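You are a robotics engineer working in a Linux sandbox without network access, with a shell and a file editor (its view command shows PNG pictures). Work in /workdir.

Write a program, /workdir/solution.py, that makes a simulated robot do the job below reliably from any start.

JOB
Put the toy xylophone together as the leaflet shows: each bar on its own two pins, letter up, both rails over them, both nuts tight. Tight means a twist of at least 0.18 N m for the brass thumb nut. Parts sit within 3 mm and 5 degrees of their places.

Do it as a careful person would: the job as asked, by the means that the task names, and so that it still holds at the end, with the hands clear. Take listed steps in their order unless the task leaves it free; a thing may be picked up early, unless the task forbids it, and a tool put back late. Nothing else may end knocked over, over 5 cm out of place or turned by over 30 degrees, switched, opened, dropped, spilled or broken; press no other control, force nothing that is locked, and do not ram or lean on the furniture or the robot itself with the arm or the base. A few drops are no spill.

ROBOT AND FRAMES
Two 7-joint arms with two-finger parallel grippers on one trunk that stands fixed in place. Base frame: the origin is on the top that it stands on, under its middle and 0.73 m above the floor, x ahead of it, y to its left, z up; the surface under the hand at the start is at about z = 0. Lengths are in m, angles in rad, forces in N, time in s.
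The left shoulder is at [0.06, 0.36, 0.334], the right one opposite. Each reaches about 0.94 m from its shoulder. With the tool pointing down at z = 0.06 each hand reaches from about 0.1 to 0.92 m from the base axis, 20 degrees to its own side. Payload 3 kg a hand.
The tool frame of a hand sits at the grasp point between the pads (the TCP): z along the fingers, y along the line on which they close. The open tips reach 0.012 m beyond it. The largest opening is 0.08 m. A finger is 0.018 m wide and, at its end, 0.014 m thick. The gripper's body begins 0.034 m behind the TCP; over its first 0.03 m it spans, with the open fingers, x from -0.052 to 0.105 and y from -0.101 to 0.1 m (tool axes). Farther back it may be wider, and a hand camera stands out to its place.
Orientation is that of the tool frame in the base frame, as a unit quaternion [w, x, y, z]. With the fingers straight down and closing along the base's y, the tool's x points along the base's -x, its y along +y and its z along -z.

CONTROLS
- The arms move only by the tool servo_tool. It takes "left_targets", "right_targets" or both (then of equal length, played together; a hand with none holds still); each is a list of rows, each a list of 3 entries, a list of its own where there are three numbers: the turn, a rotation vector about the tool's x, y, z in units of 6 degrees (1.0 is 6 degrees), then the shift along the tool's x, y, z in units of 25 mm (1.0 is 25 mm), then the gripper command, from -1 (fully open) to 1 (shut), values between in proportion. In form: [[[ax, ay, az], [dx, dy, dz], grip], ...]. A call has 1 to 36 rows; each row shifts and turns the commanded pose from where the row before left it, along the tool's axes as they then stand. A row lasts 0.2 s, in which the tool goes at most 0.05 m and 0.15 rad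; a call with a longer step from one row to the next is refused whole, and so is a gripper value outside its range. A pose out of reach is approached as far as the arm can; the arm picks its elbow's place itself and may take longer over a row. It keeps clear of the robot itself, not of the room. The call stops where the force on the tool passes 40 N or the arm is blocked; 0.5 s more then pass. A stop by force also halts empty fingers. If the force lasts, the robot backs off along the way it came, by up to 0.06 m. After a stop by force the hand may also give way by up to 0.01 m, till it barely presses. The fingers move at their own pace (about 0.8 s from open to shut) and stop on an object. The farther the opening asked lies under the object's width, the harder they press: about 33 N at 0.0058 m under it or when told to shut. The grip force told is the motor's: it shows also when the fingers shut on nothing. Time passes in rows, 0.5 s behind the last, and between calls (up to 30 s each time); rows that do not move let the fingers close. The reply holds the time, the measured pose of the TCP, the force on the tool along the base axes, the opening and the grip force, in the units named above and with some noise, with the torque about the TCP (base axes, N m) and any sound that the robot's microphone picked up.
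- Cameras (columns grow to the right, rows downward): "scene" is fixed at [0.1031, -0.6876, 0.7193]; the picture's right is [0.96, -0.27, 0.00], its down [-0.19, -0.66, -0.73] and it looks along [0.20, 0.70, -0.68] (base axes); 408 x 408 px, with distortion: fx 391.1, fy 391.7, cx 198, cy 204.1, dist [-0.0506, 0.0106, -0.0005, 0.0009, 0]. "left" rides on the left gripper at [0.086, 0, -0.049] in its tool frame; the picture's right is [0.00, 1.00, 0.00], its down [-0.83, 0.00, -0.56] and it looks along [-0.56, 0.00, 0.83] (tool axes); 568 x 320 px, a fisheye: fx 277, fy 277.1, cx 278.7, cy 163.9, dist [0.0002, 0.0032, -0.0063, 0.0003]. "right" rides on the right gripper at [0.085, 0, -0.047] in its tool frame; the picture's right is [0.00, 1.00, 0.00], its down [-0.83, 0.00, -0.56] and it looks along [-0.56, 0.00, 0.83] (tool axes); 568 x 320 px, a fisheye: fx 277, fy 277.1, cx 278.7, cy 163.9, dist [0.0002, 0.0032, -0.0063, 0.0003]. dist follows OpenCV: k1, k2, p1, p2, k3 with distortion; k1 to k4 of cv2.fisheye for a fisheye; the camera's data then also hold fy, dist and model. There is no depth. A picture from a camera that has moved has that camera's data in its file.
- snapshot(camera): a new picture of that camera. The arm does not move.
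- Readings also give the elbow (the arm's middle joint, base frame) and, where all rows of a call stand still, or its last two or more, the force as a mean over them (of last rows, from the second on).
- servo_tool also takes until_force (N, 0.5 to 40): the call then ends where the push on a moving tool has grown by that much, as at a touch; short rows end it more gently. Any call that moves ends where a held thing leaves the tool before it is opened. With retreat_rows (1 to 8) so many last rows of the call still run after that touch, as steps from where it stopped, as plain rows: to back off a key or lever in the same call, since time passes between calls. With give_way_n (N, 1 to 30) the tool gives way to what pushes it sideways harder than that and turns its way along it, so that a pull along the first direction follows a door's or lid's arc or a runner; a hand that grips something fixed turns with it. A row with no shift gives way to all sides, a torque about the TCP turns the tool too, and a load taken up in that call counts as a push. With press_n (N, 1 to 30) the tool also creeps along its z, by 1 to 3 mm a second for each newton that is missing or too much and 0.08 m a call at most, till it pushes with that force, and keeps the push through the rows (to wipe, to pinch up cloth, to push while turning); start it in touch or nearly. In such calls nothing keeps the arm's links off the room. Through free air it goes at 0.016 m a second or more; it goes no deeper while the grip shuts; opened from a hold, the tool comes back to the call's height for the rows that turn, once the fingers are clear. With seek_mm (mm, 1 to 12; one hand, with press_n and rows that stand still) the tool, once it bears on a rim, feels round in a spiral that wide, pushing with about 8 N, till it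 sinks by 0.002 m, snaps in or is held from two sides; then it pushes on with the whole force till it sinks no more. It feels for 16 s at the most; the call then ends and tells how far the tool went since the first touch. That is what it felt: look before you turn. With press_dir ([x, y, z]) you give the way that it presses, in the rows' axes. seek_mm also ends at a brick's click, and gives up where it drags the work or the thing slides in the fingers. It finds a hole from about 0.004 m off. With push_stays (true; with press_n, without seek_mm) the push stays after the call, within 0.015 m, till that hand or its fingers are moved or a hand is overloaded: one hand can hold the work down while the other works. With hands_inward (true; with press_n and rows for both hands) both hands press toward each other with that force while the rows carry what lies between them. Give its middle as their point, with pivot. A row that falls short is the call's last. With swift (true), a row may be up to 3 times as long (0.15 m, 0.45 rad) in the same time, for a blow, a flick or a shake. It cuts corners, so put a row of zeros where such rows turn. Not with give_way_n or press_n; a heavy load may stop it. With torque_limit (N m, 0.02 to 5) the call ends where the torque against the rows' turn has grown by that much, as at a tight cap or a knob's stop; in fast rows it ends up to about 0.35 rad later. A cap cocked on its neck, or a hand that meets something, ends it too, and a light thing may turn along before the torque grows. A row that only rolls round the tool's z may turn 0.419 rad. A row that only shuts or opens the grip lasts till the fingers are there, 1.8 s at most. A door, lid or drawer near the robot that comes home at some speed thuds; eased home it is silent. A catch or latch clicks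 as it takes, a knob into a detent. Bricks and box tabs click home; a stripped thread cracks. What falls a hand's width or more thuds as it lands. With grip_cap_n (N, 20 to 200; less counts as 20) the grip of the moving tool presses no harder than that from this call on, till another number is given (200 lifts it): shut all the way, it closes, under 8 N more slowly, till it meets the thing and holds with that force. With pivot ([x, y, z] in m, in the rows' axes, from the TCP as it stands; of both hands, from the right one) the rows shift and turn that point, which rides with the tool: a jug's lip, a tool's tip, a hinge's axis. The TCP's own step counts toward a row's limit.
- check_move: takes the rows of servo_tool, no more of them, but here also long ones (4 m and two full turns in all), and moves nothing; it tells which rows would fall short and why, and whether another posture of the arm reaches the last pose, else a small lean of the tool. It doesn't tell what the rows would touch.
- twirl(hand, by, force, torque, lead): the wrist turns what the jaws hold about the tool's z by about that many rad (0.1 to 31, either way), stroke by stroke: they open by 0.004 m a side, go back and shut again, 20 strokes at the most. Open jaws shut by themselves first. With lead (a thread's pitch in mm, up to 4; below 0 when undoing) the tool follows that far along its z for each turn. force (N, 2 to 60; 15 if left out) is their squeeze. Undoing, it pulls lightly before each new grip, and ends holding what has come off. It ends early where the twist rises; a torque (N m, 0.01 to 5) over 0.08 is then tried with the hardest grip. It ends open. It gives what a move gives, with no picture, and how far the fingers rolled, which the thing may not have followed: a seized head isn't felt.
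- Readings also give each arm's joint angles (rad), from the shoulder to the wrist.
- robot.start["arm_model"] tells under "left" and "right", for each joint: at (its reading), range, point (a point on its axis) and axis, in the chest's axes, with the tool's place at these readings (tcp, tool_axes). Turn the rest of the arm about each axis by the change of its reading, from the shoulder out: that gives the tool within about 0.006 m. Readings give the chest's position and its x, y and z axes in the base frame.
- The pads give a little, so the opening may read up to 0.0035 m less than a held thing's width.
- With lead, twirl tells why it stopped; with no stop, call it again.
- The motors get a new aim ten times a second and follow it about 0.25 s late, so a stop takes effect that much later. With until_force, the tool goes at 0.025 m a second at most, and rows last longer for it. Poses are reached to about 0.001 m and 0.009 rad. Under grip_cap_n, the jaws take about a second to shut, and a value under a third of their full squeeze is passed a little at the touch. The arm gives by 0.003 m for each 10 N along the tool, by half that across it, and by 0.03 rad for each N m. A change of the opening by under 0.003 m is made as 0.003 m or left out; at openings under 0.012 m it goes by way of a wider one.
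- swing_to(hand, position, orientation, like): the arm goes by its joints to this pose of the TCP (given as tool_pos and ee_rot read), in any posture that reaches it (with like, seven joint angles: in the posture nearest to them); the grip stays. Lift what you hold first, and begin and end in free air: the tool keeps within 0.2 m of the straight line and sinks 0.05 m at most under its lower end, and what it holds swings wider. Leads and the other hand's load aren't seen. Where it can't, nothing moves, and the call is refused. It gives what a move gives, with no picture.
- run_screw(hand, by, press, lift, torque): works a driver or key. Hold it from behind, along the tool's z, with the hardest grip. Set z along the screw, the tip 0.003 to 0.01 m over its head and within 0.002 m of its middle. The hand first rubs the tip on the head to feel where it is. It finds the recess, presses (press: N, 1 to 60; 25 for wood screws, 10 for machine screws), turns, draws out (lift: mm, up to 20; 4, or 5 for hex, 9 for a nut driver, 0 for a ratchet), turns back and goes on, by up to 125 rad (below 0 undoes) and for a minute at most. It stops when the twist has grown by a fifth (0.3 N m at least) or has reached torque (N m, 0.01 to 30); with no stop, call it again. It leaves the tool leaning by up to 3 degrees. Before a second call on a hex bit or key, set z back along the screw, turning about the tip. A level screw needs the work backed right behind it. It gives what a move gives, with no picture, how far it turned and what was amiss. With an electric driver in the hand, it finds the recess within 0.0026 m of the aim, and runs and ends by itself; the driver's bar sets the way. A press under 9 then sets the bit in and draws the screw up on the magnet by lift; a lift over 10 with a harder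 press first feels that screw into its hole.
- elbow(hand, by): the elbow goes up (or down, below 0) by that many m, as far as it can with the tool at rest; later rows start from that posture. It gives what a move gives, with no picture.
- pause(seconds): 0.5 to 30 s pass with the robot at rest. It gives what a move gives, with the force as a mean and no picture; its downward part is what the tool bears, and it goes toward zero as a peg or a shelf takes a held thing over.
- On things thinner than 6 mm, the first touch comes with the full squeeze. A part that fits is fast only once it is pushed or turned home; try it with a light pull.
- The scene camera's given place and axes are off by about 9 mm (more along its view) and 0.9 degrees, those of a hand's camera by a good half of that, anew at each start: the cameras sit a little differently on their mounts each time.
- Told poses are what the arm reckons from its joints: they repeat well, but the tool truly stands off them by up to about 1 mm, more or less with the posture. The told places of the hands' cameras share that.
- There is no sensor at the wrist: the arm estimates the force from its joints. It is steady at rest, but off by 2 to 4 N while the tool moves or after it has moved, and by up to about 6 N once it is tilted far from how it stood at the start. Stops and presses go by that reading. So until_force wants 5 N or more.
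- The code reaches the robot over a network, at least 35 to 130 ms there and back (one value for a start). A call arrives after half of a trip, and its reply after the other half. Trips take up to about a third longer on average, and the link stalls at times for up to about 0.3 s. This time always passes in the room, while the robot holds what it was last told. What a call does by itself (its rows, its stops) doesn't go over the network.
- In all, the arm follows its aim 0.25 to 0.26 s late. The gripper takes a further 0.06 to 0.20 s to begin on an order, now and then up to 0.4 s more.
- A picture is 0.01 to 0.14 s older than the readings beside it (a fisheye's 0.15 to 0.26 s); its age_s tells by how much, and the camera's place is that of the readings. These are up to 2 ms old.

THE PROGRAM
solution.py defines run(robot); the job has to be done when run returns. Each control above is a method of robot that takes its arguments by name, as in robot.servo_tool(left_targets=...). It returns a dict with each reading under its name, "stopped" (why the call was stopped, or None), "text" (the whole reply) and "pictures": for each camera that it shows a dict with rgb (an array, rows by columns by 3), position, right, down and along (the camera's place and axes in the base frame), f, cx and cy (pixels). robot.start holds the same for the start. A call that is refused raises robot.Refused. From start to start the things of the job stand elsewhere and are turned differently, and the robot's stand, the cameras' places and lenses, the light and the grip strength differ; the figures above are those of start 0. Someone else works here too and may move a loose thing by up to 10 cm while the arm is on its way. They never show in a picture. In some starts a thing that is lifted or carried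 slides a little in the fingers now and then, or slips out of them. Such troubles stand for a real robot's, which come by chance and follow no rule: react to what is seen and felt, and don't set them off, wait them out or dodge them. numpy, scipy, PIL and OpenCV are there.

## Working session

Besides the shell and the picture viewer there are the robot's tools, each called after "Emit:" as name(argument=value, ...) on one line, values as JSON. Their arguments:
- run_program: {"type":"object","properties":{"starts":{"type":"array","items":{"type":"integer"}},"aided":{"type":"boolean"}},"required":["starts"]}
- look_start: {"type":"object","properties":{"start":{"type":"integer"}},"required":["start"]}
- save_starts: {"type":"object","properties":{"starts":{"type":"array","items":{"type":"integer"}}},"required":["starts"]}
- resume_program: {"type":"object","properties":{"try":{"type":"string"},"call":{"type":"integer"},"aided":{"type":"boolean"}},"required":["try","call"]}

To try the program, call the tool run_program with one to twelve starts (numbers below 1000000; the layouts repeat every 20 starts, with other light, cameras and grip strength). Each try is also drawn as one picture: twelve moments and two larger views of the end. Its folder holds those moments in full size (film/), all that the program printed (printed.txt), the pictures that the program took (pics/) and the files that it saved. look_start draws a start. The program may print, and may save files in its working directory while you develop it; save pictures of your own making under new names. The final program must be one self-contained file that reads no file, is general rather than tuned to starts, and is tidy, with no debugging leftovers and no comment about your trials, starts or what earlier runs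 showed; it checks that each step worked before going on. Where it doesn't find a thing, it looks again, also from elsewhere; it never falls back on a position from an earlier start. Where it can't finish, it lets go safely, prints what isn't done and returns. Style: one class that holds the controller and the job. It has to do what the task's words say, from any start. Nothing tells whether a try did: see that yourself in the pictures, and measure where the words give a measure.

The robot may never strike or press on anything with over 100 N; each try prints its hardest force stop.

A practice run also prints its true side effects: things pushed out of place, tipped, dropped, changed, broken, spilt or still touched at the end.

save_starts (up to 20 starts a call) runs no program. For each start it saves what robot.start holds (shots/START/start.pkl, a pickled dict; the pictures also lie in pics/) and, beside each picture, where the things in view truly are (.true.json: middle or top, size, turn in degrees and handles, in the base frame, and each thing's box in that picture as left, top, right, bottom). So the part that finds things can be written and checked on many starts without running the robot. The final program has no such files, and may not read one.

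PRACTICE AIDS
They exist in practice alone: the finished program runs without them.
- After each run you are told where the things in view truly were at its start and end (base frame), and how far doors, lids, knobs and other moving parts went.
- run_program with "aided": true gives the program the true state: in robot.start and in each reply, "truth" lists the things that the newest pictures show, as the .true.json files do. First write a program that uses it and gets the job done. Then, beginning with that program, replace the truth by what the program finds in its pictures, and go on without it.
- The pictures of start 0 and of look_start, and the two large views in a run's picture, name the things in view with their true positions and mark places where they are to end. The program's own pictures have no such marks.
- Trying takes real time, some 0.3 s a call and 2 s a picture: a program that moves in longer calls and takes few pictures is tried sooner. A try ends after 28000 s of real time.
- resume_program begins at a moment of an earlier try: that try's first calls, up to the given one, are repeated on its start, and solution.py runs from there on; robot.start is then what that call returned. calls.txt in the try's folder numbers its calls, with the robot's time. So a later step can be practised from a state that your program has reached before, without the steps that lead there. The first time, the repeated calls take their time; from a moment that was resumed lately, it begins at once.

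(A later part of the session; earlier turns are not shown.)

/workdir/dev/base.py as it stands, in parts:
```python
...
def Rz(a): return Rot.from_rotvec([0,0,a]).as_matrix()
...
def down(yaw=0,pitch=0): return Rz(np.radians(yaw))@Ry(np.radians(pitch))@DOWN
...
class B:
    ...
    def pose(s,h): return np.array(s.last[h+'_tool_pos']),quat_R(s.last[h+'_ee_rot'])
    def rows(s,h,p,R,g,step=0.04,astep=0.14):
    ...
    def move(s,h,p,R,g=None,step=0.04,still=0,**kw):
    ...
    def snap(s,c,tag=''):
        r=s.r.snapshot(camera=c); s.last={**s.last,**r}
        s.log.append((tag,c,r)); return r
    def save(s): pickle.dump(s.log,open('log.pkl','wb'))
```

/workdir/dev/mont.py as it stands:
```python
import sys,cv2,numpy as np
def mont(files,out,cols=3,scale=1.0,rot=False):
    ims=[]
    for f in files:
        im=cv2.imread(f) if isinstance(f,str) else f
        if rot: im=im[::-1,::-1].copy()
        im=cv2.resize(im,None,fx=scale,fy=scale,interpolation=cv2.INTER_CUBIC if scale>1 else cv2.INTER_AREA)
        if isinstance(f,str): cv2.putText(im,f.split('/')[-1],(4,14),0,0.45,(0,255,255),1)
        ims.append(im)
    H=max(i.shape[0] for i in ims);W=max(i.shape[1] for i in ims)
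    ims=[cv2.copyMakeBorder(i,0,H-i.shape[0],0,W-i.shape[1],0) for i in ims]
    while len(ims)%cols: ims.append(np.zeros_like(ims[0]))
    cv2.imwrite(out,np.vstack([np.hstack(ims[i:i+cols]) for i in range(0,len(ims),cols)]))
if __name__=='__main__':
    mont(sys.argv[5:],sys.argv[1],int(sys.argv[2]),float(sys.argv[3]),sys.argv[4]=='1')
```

View /tmp/a.png

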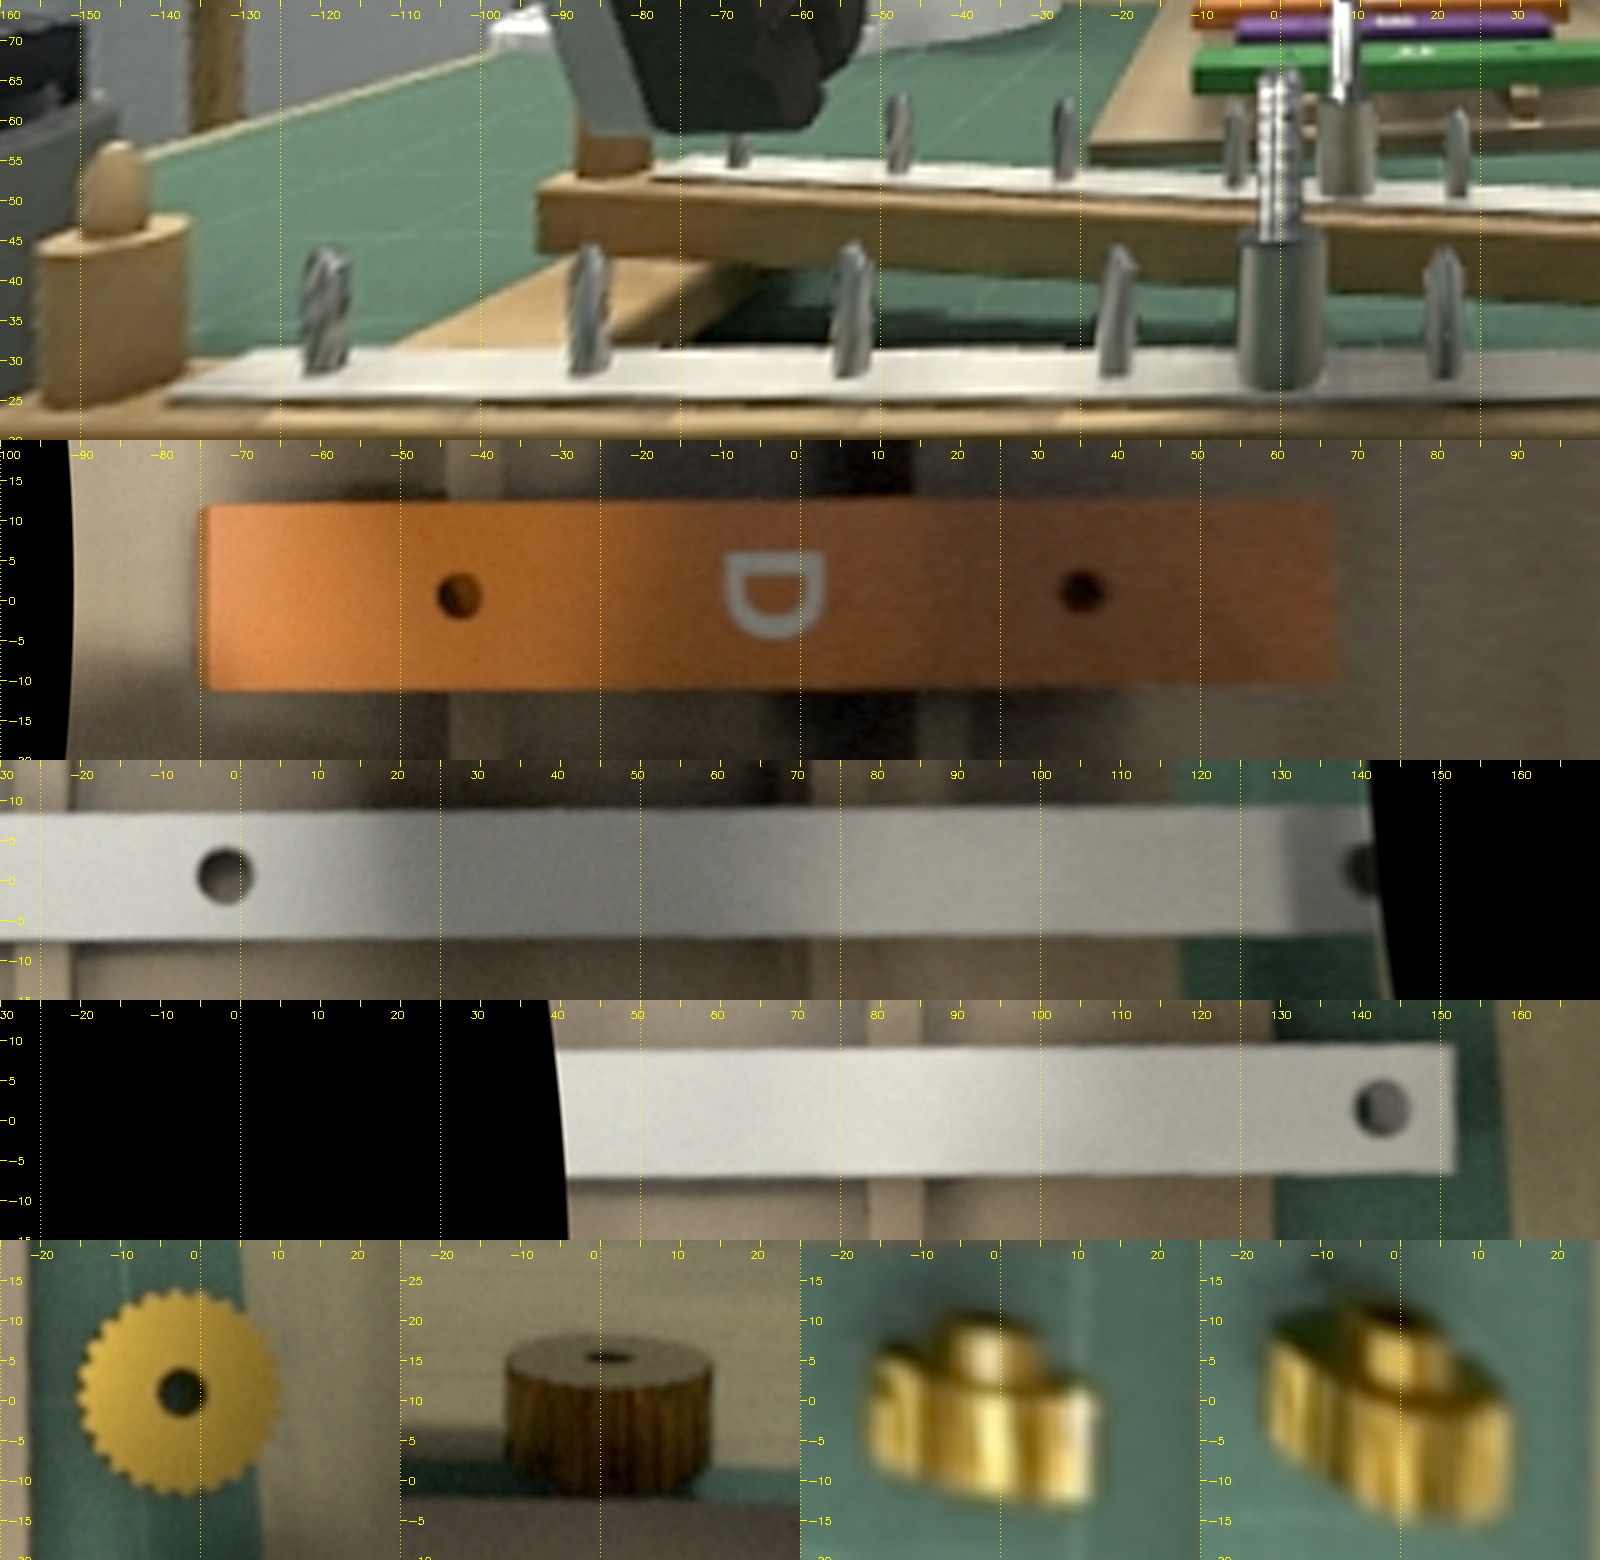

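```bash
cd /workdir
cat > dev/e5.py <<'EOF'
def run(robot):
    b=B(robot); out=open('out.txt','w')
    np.set_printoptions(precision=2,suppress=True,linewidth=200)
    import builtins; globals()['print']=lambda *a,**k: builtins.print(*a,file=out,flush=True)
    b.move('left',[0.42,0.35,0.3],down())
    h='right'
    p=np.array([0.33,-0.04,0.12]); R=down(90)
    b.move(h,[0.4,-0.1,0.2],R)
    x,y,z,w=Rot.from_matrix(R).as_quat()
    b.last=robot.swing_to(hand=h,position=list(p),orientation=[w,x,y,z])
    def rep(tag,cam=True):
        pp,RR=b.pose(h); s=f'{tag:22s} err {(pp-p)*1000} {np.degrees(Rot.from_matrix(RR@R.T).as_rotvec())}'
        if cam:
            c=robot.snapshot(camera=h)['pictures'][h]; Rc=np.stack([c['right'],c['down'],c['along']],1)@np.array([[0,-.8269,-.5623],[1,0,0],[0,-.5623,.8269]]).T
            s+=f"  cam {(c['position']-Rc@[0.0862,0,-0.0489]-p)*1000} {np.degrees(Rot.from_matrix(Rc@R.T).as_rotvec())}"
        print(s,b.last[h+'_wrist_force'],b.last['time'])
    rep('swing'); b.last=robot.pause(seconds=0.5); rep('pause'); b.last=robot.pause(seconds=2); rep('pause')
    def step(d,a=0,n=1):
        nonlocal p,R
        d=np.array(d)/1000; p=p+d
        b.last=robot.servo_tool(right_targets=[[[0,0,-a/6/n],list(R.T@d/0.025/n),-1]]*n); R=Rz(np.radians(a))@R
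        rep(f'{d*1000} {a}')
    for k in range(3): step([0,0,0])
    for k in range(4): step([0.5,0,0])
    for k in range(4): step([-0.5,0,0])
    for k in range(3): step([0,0.3,0])
    for k in range(3): step([0,0,0],0.2)
    for k in range(3): step([0,0,0],-0.2)
    for k in range(4): step([0,0,-5],0,2)
    for k in range(2): step([0,0,20],0,2)
    print(robot.check_move(right_targets=b.rows(h,[0.104,-0.041,0.09],down(90),-1))['text'])
    r=b.move(h,[0.19,-0.041,0.1],down(90)); b.snap('scene')
    r=b.move(h,[0.104,-0.041,0.1],down(90),until_force=7); print(r['text'][-600:]); b.snap('scene'); b.snap('right')
    r=b.move(h,[0.104,-0.041,0.065],down(90),until_force=7); b.snap('right')
    r=b.move(h,[0.104,-0.041,0.1],down(90),until_force=7)
    r=b.move(h,[0.07,-0.01,0.1],down(90),until_force=7); print(r['text'][-600:]); b.snap('right')
    b.move('left',[0.2,0.2,0.2],down(-120,-10)); b.snap('left')
    b.save()
EOF
cat dev/base.py dev/e5.py > solution.py
```

```text
(no output)
```

Emit:
run_program(starts=[11])

```text
start 11: the program ran to its end; ended at 51 s after 73 calls; force stops 0; side effects: none; picture: runs/007_start11/film.png
truly, at the start (base frame, m): xylophone frame middle [0.224, -0.041, 0.035], turned 180.0 degrees; blue tone bar middle [0.293, 0.225, 0.021], turned -90.0 degrees; red tone bar middle [0.293, 0.275, 0.021], turned -90.0 degrees; pink tone bar middle [0.293, 0.325, 0.021], turned -90.0 degrees; yellow tone bar middle [0.293, 0.375, 0.021], turned -90.0 degrees; keeper rail middle [0.35, 0.425, 0.021], turned 0.0 degrees; green tone bar middle [0.287, -0.19, 0.021], turned -93.0 degrees; purple tone bar middle [0.285, -0.239, 0.021], turned -93.0 degrees; orange tone bar middle [0.282, -0.289, 0.021], turned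 -93.0 degrees; teal tone bar middle [0.279, -0.339, 0.021], turned -93.0 degrees; keeper rail middle [0.334, -0.392, 0.021], turned -3.0 degrees; brass thumb nut middle [0.468, 0.261, 0.017], turned -152.0 degrees; brass thumb nut middle [0.423, -0.195, 0.017], turned 121.0 degrees; xylophone leaflet middle [0.608, 0.008, 0.133], turned -91.0 degrees; pale parts board middle [0.334, -0.292, 0.01], turned -93.0 degrees; window sash middle [0.852, -0.043, 0.685], turned to 0.0 degrees (shut 0.0, open 80.0)
truly, at the end (base frame, m): xylophone frame middle [0.224, -0.041, 0.035], turned 180.0 degrees; blue tone bar middle [0.293, 0.225, 0.021], turned -90.0 degrees; red tone bar middle [0.293, 0.275, 0.021], turned -90.0 degrees; pink tone bar middle [0.293, 0.325, 0.021], turned -90.0 degrees; yellow tone bar middle [0.293, 0.375, 0.021], turned -90.0 degrees; keeper rail middle [0.35, 0.425, 0.021], turned 0.0 degrees; green tone bar middle [0.287, -0.19, 0.021], turned -93.0 degrees; purple tone bar middle [0.285, -0.239, 0.021], turned -93.0 degrees; orange tone bar middle [0.282, -0.289, 0.021], turned -93.0 degrees; teal tone bar middle [0.279, -0.339, 0.021], turned -93.0 degrees; keeper rail middle [0.334, -0.392, 0.021], turned -3.0 degrees; brass thumb nut middle [0.468, 0.261, 0.017], turned -152.0 degrees; brass thumb nut middle [0.423, -0.195, 0.017], turned 121.0 degrees; dark parts board middle [0.345, 0.325, 0.01], turned -90.0 degrees; pale parts board middle [0.334, -0.292, 0.01], turned -93.0 degrees; xylophone leaflet middle [0.608, 0.008, 0.133], turned -91.0 degrees
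truly, parts that move: window sash turns from 0 (shut) to 80 (open) degrees: 0 at the start, 0 to 0 on the way, 0 at the end
```

```bash
cd /workdir; grep -v -E "^(left_|chest|time|right_|right joints)" runs/007_start11/out.txt | cut -c1-260; python3 dev/mont.py /tmp/a.png 2 1.3 0 $(ls runs/007_start11/pics/*.png | tail -4)
```

```text
left t 2.5 goal [0.42 0.35 0.3 ] err [-0.4 -0.6  0.3] [0. 0. 0.] F [0.7, 0.6, 0.2] op 0.08 []
right t 5.5 goal [ 0.4 -0.1  0.2] err [-0.2  0.5  0.2] [0.08 0.08 0.32] F [-0.5, -0.5, -0.3] op 0.08 []
swing                  err [-0.3  0.1 -0.4] [-0.24 -0.08  0.  ]  cam [ 0.03 -0.12 -0.48] [-0.26 -0.1   0.04] [-0.5, 0.1, -1.3] 6.7
pause                  err [ 0.1  0.  -0.1] [-0.16  0.    0.  ]  cam [ 0.35 -0.15 -0.24] [-0.17 -0.08  0.01] [-0.5, 0.1, -1.4] 8.0
pause                  err [ 0.1  0.  -0.1] [-0.16  0.    0.  ]  cam [ 0.35 -0.15 -0.36] [-0.17 -0.08  0.01] [-0.6, 0.2, -1.5] 10.7
[0. 0. 0.] 0           err [ 0.1  0.  -0.1] [-0.16  0.    0.  ]  cam [ 0.35 -0.14 -0.25] [-0.17 -0.08  0.01] [-0.6, 0.1, -1.5] 11.6
[0. 0. 0.] 0           err [ 0.1  0.  -0.1] [-0.16  0.    0.  ]  cam [ 0.35 -0.15 -0.35] [-0.17 -0.08  0.01] [-0.6, 0.2, -1.5] 12.5
[0. 0. 0.] 0           err [ 0.1  0.  -0.1] [-0.16  0.    0.  ]  cam [ 0.35 -0.14 -0.35] [-0.17 -0.08  0.01] [-0.6, 0.1, -1.4] 13.4
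[0.5 0.  0. ] 0        err [-0.4  0.  -0.1] [-0.16  0.    0.  ]  cam [-0.15 -0.14 -0.35] [-0.17 -0.08  0.01] [-0.5, 0.1, -1.5] 14.4
[0.5 0.  0. ] 0        err [ 0.2 -0.4 -0.2] [-0.16  0.    0.  ]  cam [ 0.27 -0.44 -0.25] [-0.17 -0.06 -0.01] [-0.8, 0.0, -1.2] 15.3
[0.5 0.  0. ] 0        err [-0.4 -0.4 -0.2] [-0.16  0.    0.  ]  cam [-0.23 -0.44 -0.25] [-0.17 -0.07 -0.01] [-0.7, 0.0, -1.1] 16.2
[0.5 0.  0. ] 0        err [ 0.   0.1 -0.3] [-0.16  0.   -0.16]  cam [ 0.04  0.05 -0.44] [-0.17 -0.05 -0.  ] [0.1, -0.7, -1.5] 17.1
[-0.5  0.   0. ] 0     err [ 0.4  0.2 -0.1] [-0.16  0.    0.  ]  cam [ 0.54  0.17 -0.34] [-0.16 -0.06  0.01] [0.4, -0.7, -1.4] 18.1
[-0.5  0.   0. ] 0     err [-0.2  0.5 -0.3] [-0.16  0.    0.  ]  cam [ 0.16  0.36 -0.35] [-0.17 -0.08  0.  ] [1.1, -0.7, -1.0] 19.0
[-0.5  0.   0. ] 0     err [ 0.3  0.5 -0.3] [-0.16  0.    0.  ]  cam [ 0.67  0.35 -0.46] [-0.17 -0.07 -0.  ] [1.1, -0.7, -1.0] 19.9
[-0.5  0.   0. ] 0     err [-0.3  0.  -0.1] [-0.16  0.    0.  ]  cam [-0.14 -0.13 -0.21] [-0.14 -0.07  0.  ] [0.5, -0.8, -0.6] 20.9
[0.  0.3 0. ] 0        err [-0.4 -0.4 -0.2] [-0.16  0.    0.  ]  cam [-0.15 -0.54 -0.34] [-0.16 -0.05 -0.  ] [0.4, -0.8, -0.6] 21.9
[0.  0.3 0. ] 0        err [ 0.   0.2 -0.4] [-0.16  0.    0.  ]  cam [ 0.24  0.35 -0.47] [-0.17 -0.05  0.  ] [-0.1, -0.1, -0.3] 22.8
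[0.  0.3 0. ] 0        err [ 0.1 -0.1 -0.4] [-0.16  0.    0.  ]  cam [ 0.26  0.07 -0.35] [-0.16 -0.06 -0.01] [-0.1, -0.1, -0.3] 23.7
[0. 0. 0.] 0.2         err [ 0.1 -0.1 -0.4] [-0.16 -0.   -0.2 ]  cam [ 0.26 -0.04 -0.45] [-0.17 -0.06 -0.21] [-0.1, -0.1, -0.2] 24.6
[0. 0. 0.] 0.2         err [ 0.1 -0.1 -0.4] [-0.16 -0.    0.09]  cam [ 0.06 -0.26 -0.38] [-0.19 -0.05  0.12] [0.1, 0.0, -0.2] 25.6
[0. 0. 0.] 0.2         err [ 0.1 -0.1 -0.4] [-0.16 -0.   -0.11]  cam [ 0.06 -0.26 -0.38] [-0.19 -0.05 -0.08] [0.1, 0.0, -0.2] 26.5
[0. 0. 0.] -0.2        err [ 0.1 -0.1 -0.4] [-0.16 -0.    0.09]  cam [ 0.07 -0.26 -0.38] [-0.19 -0.05  0.11] [0.0, 0.0, -0.1] 27.5
[0. 0. 0.] -0.2        err [ 0.1 -0.1 -0.4] [-0.16 -0.    0.29]  cam [ 0.07 -0.26 -0.38] [-0.19 -0.05  0.31] [0.0, -0.1, -0.2] 28.4
[0. 0. 0.] -0.2        err [ 0.1 -0.1 -0.5] [-0.16  0.    0.  ]  cam [ 0.24 -0.14 -0.45] [-0.17 -0.05  0.  ] [0.1, -0.3, 0.2] 29.3
[ 0.  0. -5.] 0        err [ 0.1 -0.1 -0.3] [-0.16  0.    0.  ]  cam [ 0.24  0.06 -0.44] [-0.16 -0.07  0.02] [0.1, -0.4, 1.5] 30.4
[ 0.  0. -5.] 0        err [-0.3 -0.3 -0.3] [-0.16  0.   -0.16]  cam [-0.16 -0.16 -0.28] [-0.19 -0.03 -0.01] [1.4, -0.4, 1.6] 31.6
[ 0.  0. -5.] 0        err [-0.3 -0.2  0.1] [-0.16  0.   -0.16]  cam [ 0.08  0.06 -0.12] [-0.15 -0.08 -0.01] [1.4, -0.5, 1.2] 32.7
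[ 0.  0. -5.] 0        err [-0.2 -0.3  0.2] [-0.16  0.    0.  ]  cam [-0.08 -0.37  0.41] [-0.19 -0.04  0.01] [1.5, 0.4, -0.8] 33.8
[ 0.  0. 20.] 0        err [-0.2 -0.4 -0.3] [-0.16  0.   -0.16]  cam [-0.04 -0.16 -0.37] [-0.18 -0.05 -0.01] [2.1, -1.2, -1.0] 34.9
[ 0.  0. 20.] 0        err [-0.4 -0.1 -0.2] [-0.16  0.    0.  ]  cam [-0.17 -0.14 -0.25] [-0.17 -0.05  0.01] [0.4, -1.4, 0.5] 36.1
every row is in reach
right t 37.7 goal [ 0.19 -0.04  0.1 ] err [ 0.5 -0.2  0.1] [-0.08 -0.24 -0.08] F [1.8, 0.5, -0.1] op 0.08 []
right t 41.9 goal [ 0.1  -0.04  0.1 ] err [0.2 0.1 0.5] [ 0.32  0.16 -0.16] F [2.2, -1.0, 0.3] op 0.08 []
orce: 0.1
right t 44.2 goal [ 0.1  -0.04  0.07] err [-0.2  0.2  0.2] [0.24 0.08 0.4 ] F [0.4, -0.8, -0.1] op 0.08 []
right t 46.3 goal [ 0.1  -0.04  0.1 ] err [ 0.   0.1 -0.8] [-0.08  0.08  0.08] F [1.4, -1.6, 0.0] op 0.08 []
right t 47.3 goal [ 0.07 -0.01  0.1 ] err [ 27.6 -25.4   0.1] [-0.16  0.    0.08] F [2.3, -1.6, -0.3] op 0.08 []
6, -0.0354, 0.1001]
right hand out of reach, approached as far as the arm can: row 1 (row 1: the arm would meet the robot's body; short by 0.014 m and 0.0 rad)
left t 51.0 goal [0.2 0.2 0.2] err [64.4 41.6 29.7] [ 3.34  1.58 33.69] F [-0.7, 0.8, -0.8] op 0.08 []
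```

View /tmp/a.png

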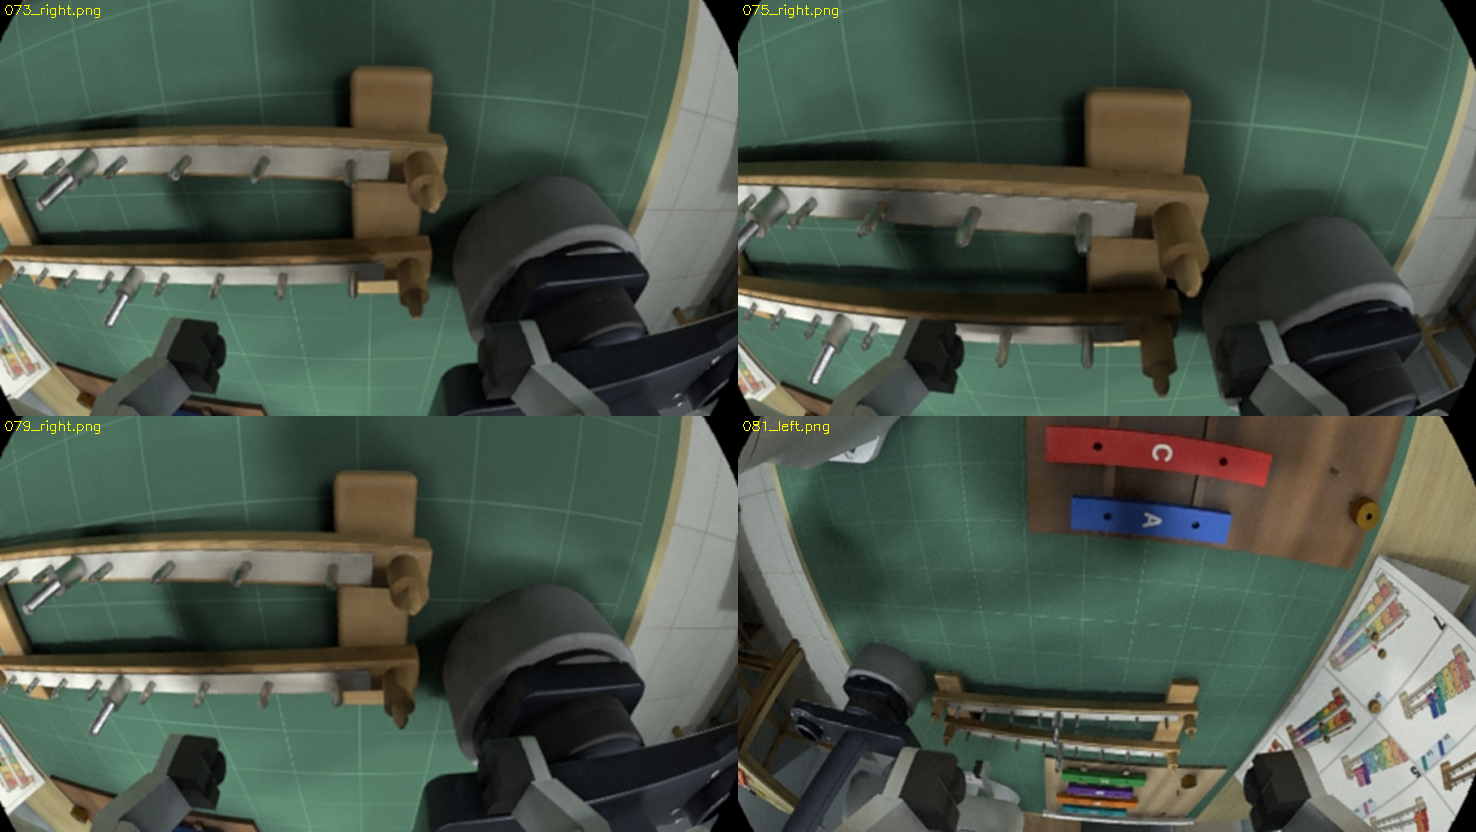

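```bash
cd /workdir; ls; ls dev runs; cat dev/base.py dev/kin.py dev/cam.py
```

```text
dev
pics
runs
shots
solution.py
start0
dev:
base.py
cam.py
e1.py
e2.py
e3.py
e4.py
e5.py
geo.py
kin.py
mont.py
vis0.py

runs:
002_start7
003_start0
004_start0
005_start0
006_start1
006_start11
006_start15
006_start5
006_start6
006_start7
007_start11
import numpy as np, cv2, pickle
from scipy.spatial.transform import Rotation as Rot

def quat_R(q): return Rot.from_quat([q[1],q[2],q[3],q[0]]).as_matrix()
def Rz(a): return Rot.from_rotvec([0,0,a]).as_matrix()
def Ry(a): return Rot.from_rotvec([0,a,0]).as_matrix()
def Rx(a): return Rot.from_rotvec([a,0,0]).as_matrix()
DOWN=np.diag([-1.,1,-1])
def down(yaw=0,pitch=0): return Rz(np.radians(yaw))@Ry(np.radians(pitch))@DOWN
CAM=np.array([0.086,0,-0.049])
class B:
    def __init__(s,robot):
        s.r=robot; s.last=robot.start; s.grip={'left':-1.,'right':-1.}; s.log=[]
    def pose(s,h): return np.array(s.last[h+'_tool_pos']),quat_R(s.last[h+'_ee_rot'])
    def rows(s,h,p,R,g,step=0.04,astep=0.14):
        p0,R0=s.pose(h); p=np.array(p,float)
        w=Rot.from_matrix(R0.T@R).as_rotvec()
        n=int(max(1,np.ceil(np.linalg.norm(p-p0)/step),np.ceil(np.linalg.norm(w)/astep)))
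        out=[];Rc=R0
        for i in range(n):
            out.append([list(np.degrees(w/n)/6),list(Rc.T@(p-p0)/n/0.025),g])
            Rc=Rc@Rot.from_rotvec(w/n).as_matrix()
        return out
    def move(s,h,p,R,g=None,step=0.04,still=0,**kw):
        if g is not None: s.grip[h]=g
        rows=s.rows(h,p,R,s.grip[h],step)+[[[0,0,0],[0,0,0],s.grip[h]]]*still
        for i in range(0,len(rows),36):
            s.last=s.r.servo_tool(**{h+'_targets':rows[i:i+36]},**kw)
            if s.last['stopped']: print('stopped',s.last['stopped']); break
        pp,RR=s.pose(h)
        print(h,'t',s.last['time'],'goal',np.round(p,4),'err',np.round((pp-p)*1000,1),np.round(np.degrees(Rot.from_matrix(RR@R.T).as_rotvec()),2),'F',s.last[h+'_wrist_force'],'op',s.last[h+'_opening'],list(s.last.get('pictures',{})))
        return s.last
    def snap(s,c,tag=''):
        r=s.r.snapshot(camera=c); s.last={**s.last,**r}
        s.log.append((tag,c,r)); return r
    def save(s): pickle.dump(s.log,open('log.pkl','wb'))
import numpy as np
from scipy.spatial.transform import Rotation as Rot
class Arm:
    def __init__(s,m,chest):
        s.at=np.array(m['at']); s.lim=np.array(m['range']); s.pt=np.array(m['point'])+chest
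        s.ax=np.array(m['axis']); s.ax/=np.linalg.norm(s.ax,axis=1)[:,None]
        s.tcp=np.array(m['tcp'])+chest
        s.R0=Rot.from_matrix(np.array(m['tool_axes']).T).as_matrix()
    def fk(s,q):
        q=np.atleast_2d(q); n=len(q)
        R=np.tile(np.eye(3),(n,1,1)); t=np.zeros((n,3)); P=[];A=[]
        for i in range(7):
            P.append(R@s.pt[i]+t); A.append(R@s.ax[i])
            Ri=Rot.from_rotvec(np.outer(q[:,i]-s.at[i],s.ax[i])).as_matrix()
            R=R@Ri; t=P[-1]-R@s.pt[i]
        return R@s.tcp+t,R@s.R0,np.stack(P,1),np.stack(A,1)
    def ik(s,p,R,q,iters=40,margin=0.0,fix7=False):
        q=np.array(np.atleast_2d(q),float)
        for _ in range(iters):
            pp,RR,P,A=s.fk(q)
            e=np.hstack([p-pp,0.3*Rot.from_matrix(R@RR.transpose(0,2,1)).as_rotvec()])
            J=np.concatenate([np.cross(A,pp[:,None]-P),0.3*A],2).transpose(0,2,1)
            if fix7: J[:,:,6]=0
            dq=(J.transpose(0,2,1)@np.linalg.solve(J@J.transpose(0,2,1)+1e-4*np.eye(6),e[...,None]))[...,0]
            dq*=np.minimum(1,0.5/(np.abs(dq).max(1)+1e-9))[:,None]
            q=np.clip(q+dq,s.lim[:,0]+margin,s.lim[:,1]-margin)
        return q,np.linalg.norm(e,axis=1)<5e-4
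import numpy as np, cv2, pickle
from scipy.spatial.transform import Rotation as Rot
def load(run):
    return [(t,c,r['pictures'][c]) for t,c,r in pickle.load(open(f'/workdir/runs/{run}/log.pkl','rb'))]
def campose(p,cal=None):
    R=np.stack([p['right'],p['down'],p['along']],1); R=Rot.from_matrix(R).as_matrix(); c=np.array(p['position'],float)
    if cal is not None: c=c+R@cal[:3]; R=R@Rot.from_rotvec(cal[3:]).as_matrix()
    return c,R
def proj(p,X,cal=None):
    c,R=campose(p,cal); v=(X-c)@R
    r=np.hypot(v[...,0],v[...,1])+1e-12; th=np.arctan2(r,v[...,2]); k=p['dist']; t2=th*th
    td=th*(1+t2*(k[0]+t2*(k[1]+t2*(k[2]+t2*k[3]))))
    return np.stack([p['cx']+p['f']*td*v[...,0]/r,p['cy']+p['fy']*td*v[...,1]/r],-1)
def ray(p,uv,cal=None):
    c,R=campose(p,cal); uv=np.array(uv,float)
    x=(uv[...,0]-p['cx'])/p['f']; y=(uv[...,1]-p['cy'])/p['fy']; td=np.hypot(x,y)+1e-12; th=td.copy(); k=p['dist']
    for _ in range(6):
        t2=th*th; th=td/(1+t2*(k[0]+t2*(k[1]+t2*(k[2]+t2*k[3]))))
    return c,np.stack([np.sin(th)*x/td,np.sin(th)*y/td,np.cos(th)],-1)@R.T
def rect(p,o,ex,ey,xr,yr,res,cal=None,grid=None):
    xs=np.arange(xr[0],xr[1],res); ys=np.arange(yr[1],yr[0],-res)
    X=o+xs[None,:,None]*ex+ys[:,None,None]*ey
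    uv=proj(p,X,cal).astype(np.float32)
    im=cv2.remap(p['rgb'],uv[...,0],uv[...,1],cv2.INTER_CUBIC)[...,::-1].copy()
    if grid:
        for g in np.arange(np.ceil(xr[0]/grid),xr[1]/grid):
            u=int(round((g*grid-xr[0])/res)); cv2.line(im,(u,0),(u,6),(0,255,255),1); im[::4,min(u,im.shape[1]-1)]=(0,255,255) if g%5==0 else im[::4,min(u,im.shape[1]-1)]
            if g%2==0: cv2.putText(im,str(int(round(g*grid*1000))),(u-10,18),0,0.35,(0,255,255),1)
        for g in np.arange(np.ceil(yr[0]/grid),yr[1]/grid):
            v=int(round((yr[1]-g*grid)/res)); cv2.line(im,(0,v),(6,v),(0,255,255),1)
            cv2.putText(im,str(int(round(g*grid*1000))),(8,v+4),0,0.35,(0,255,255),1)
    return im
```

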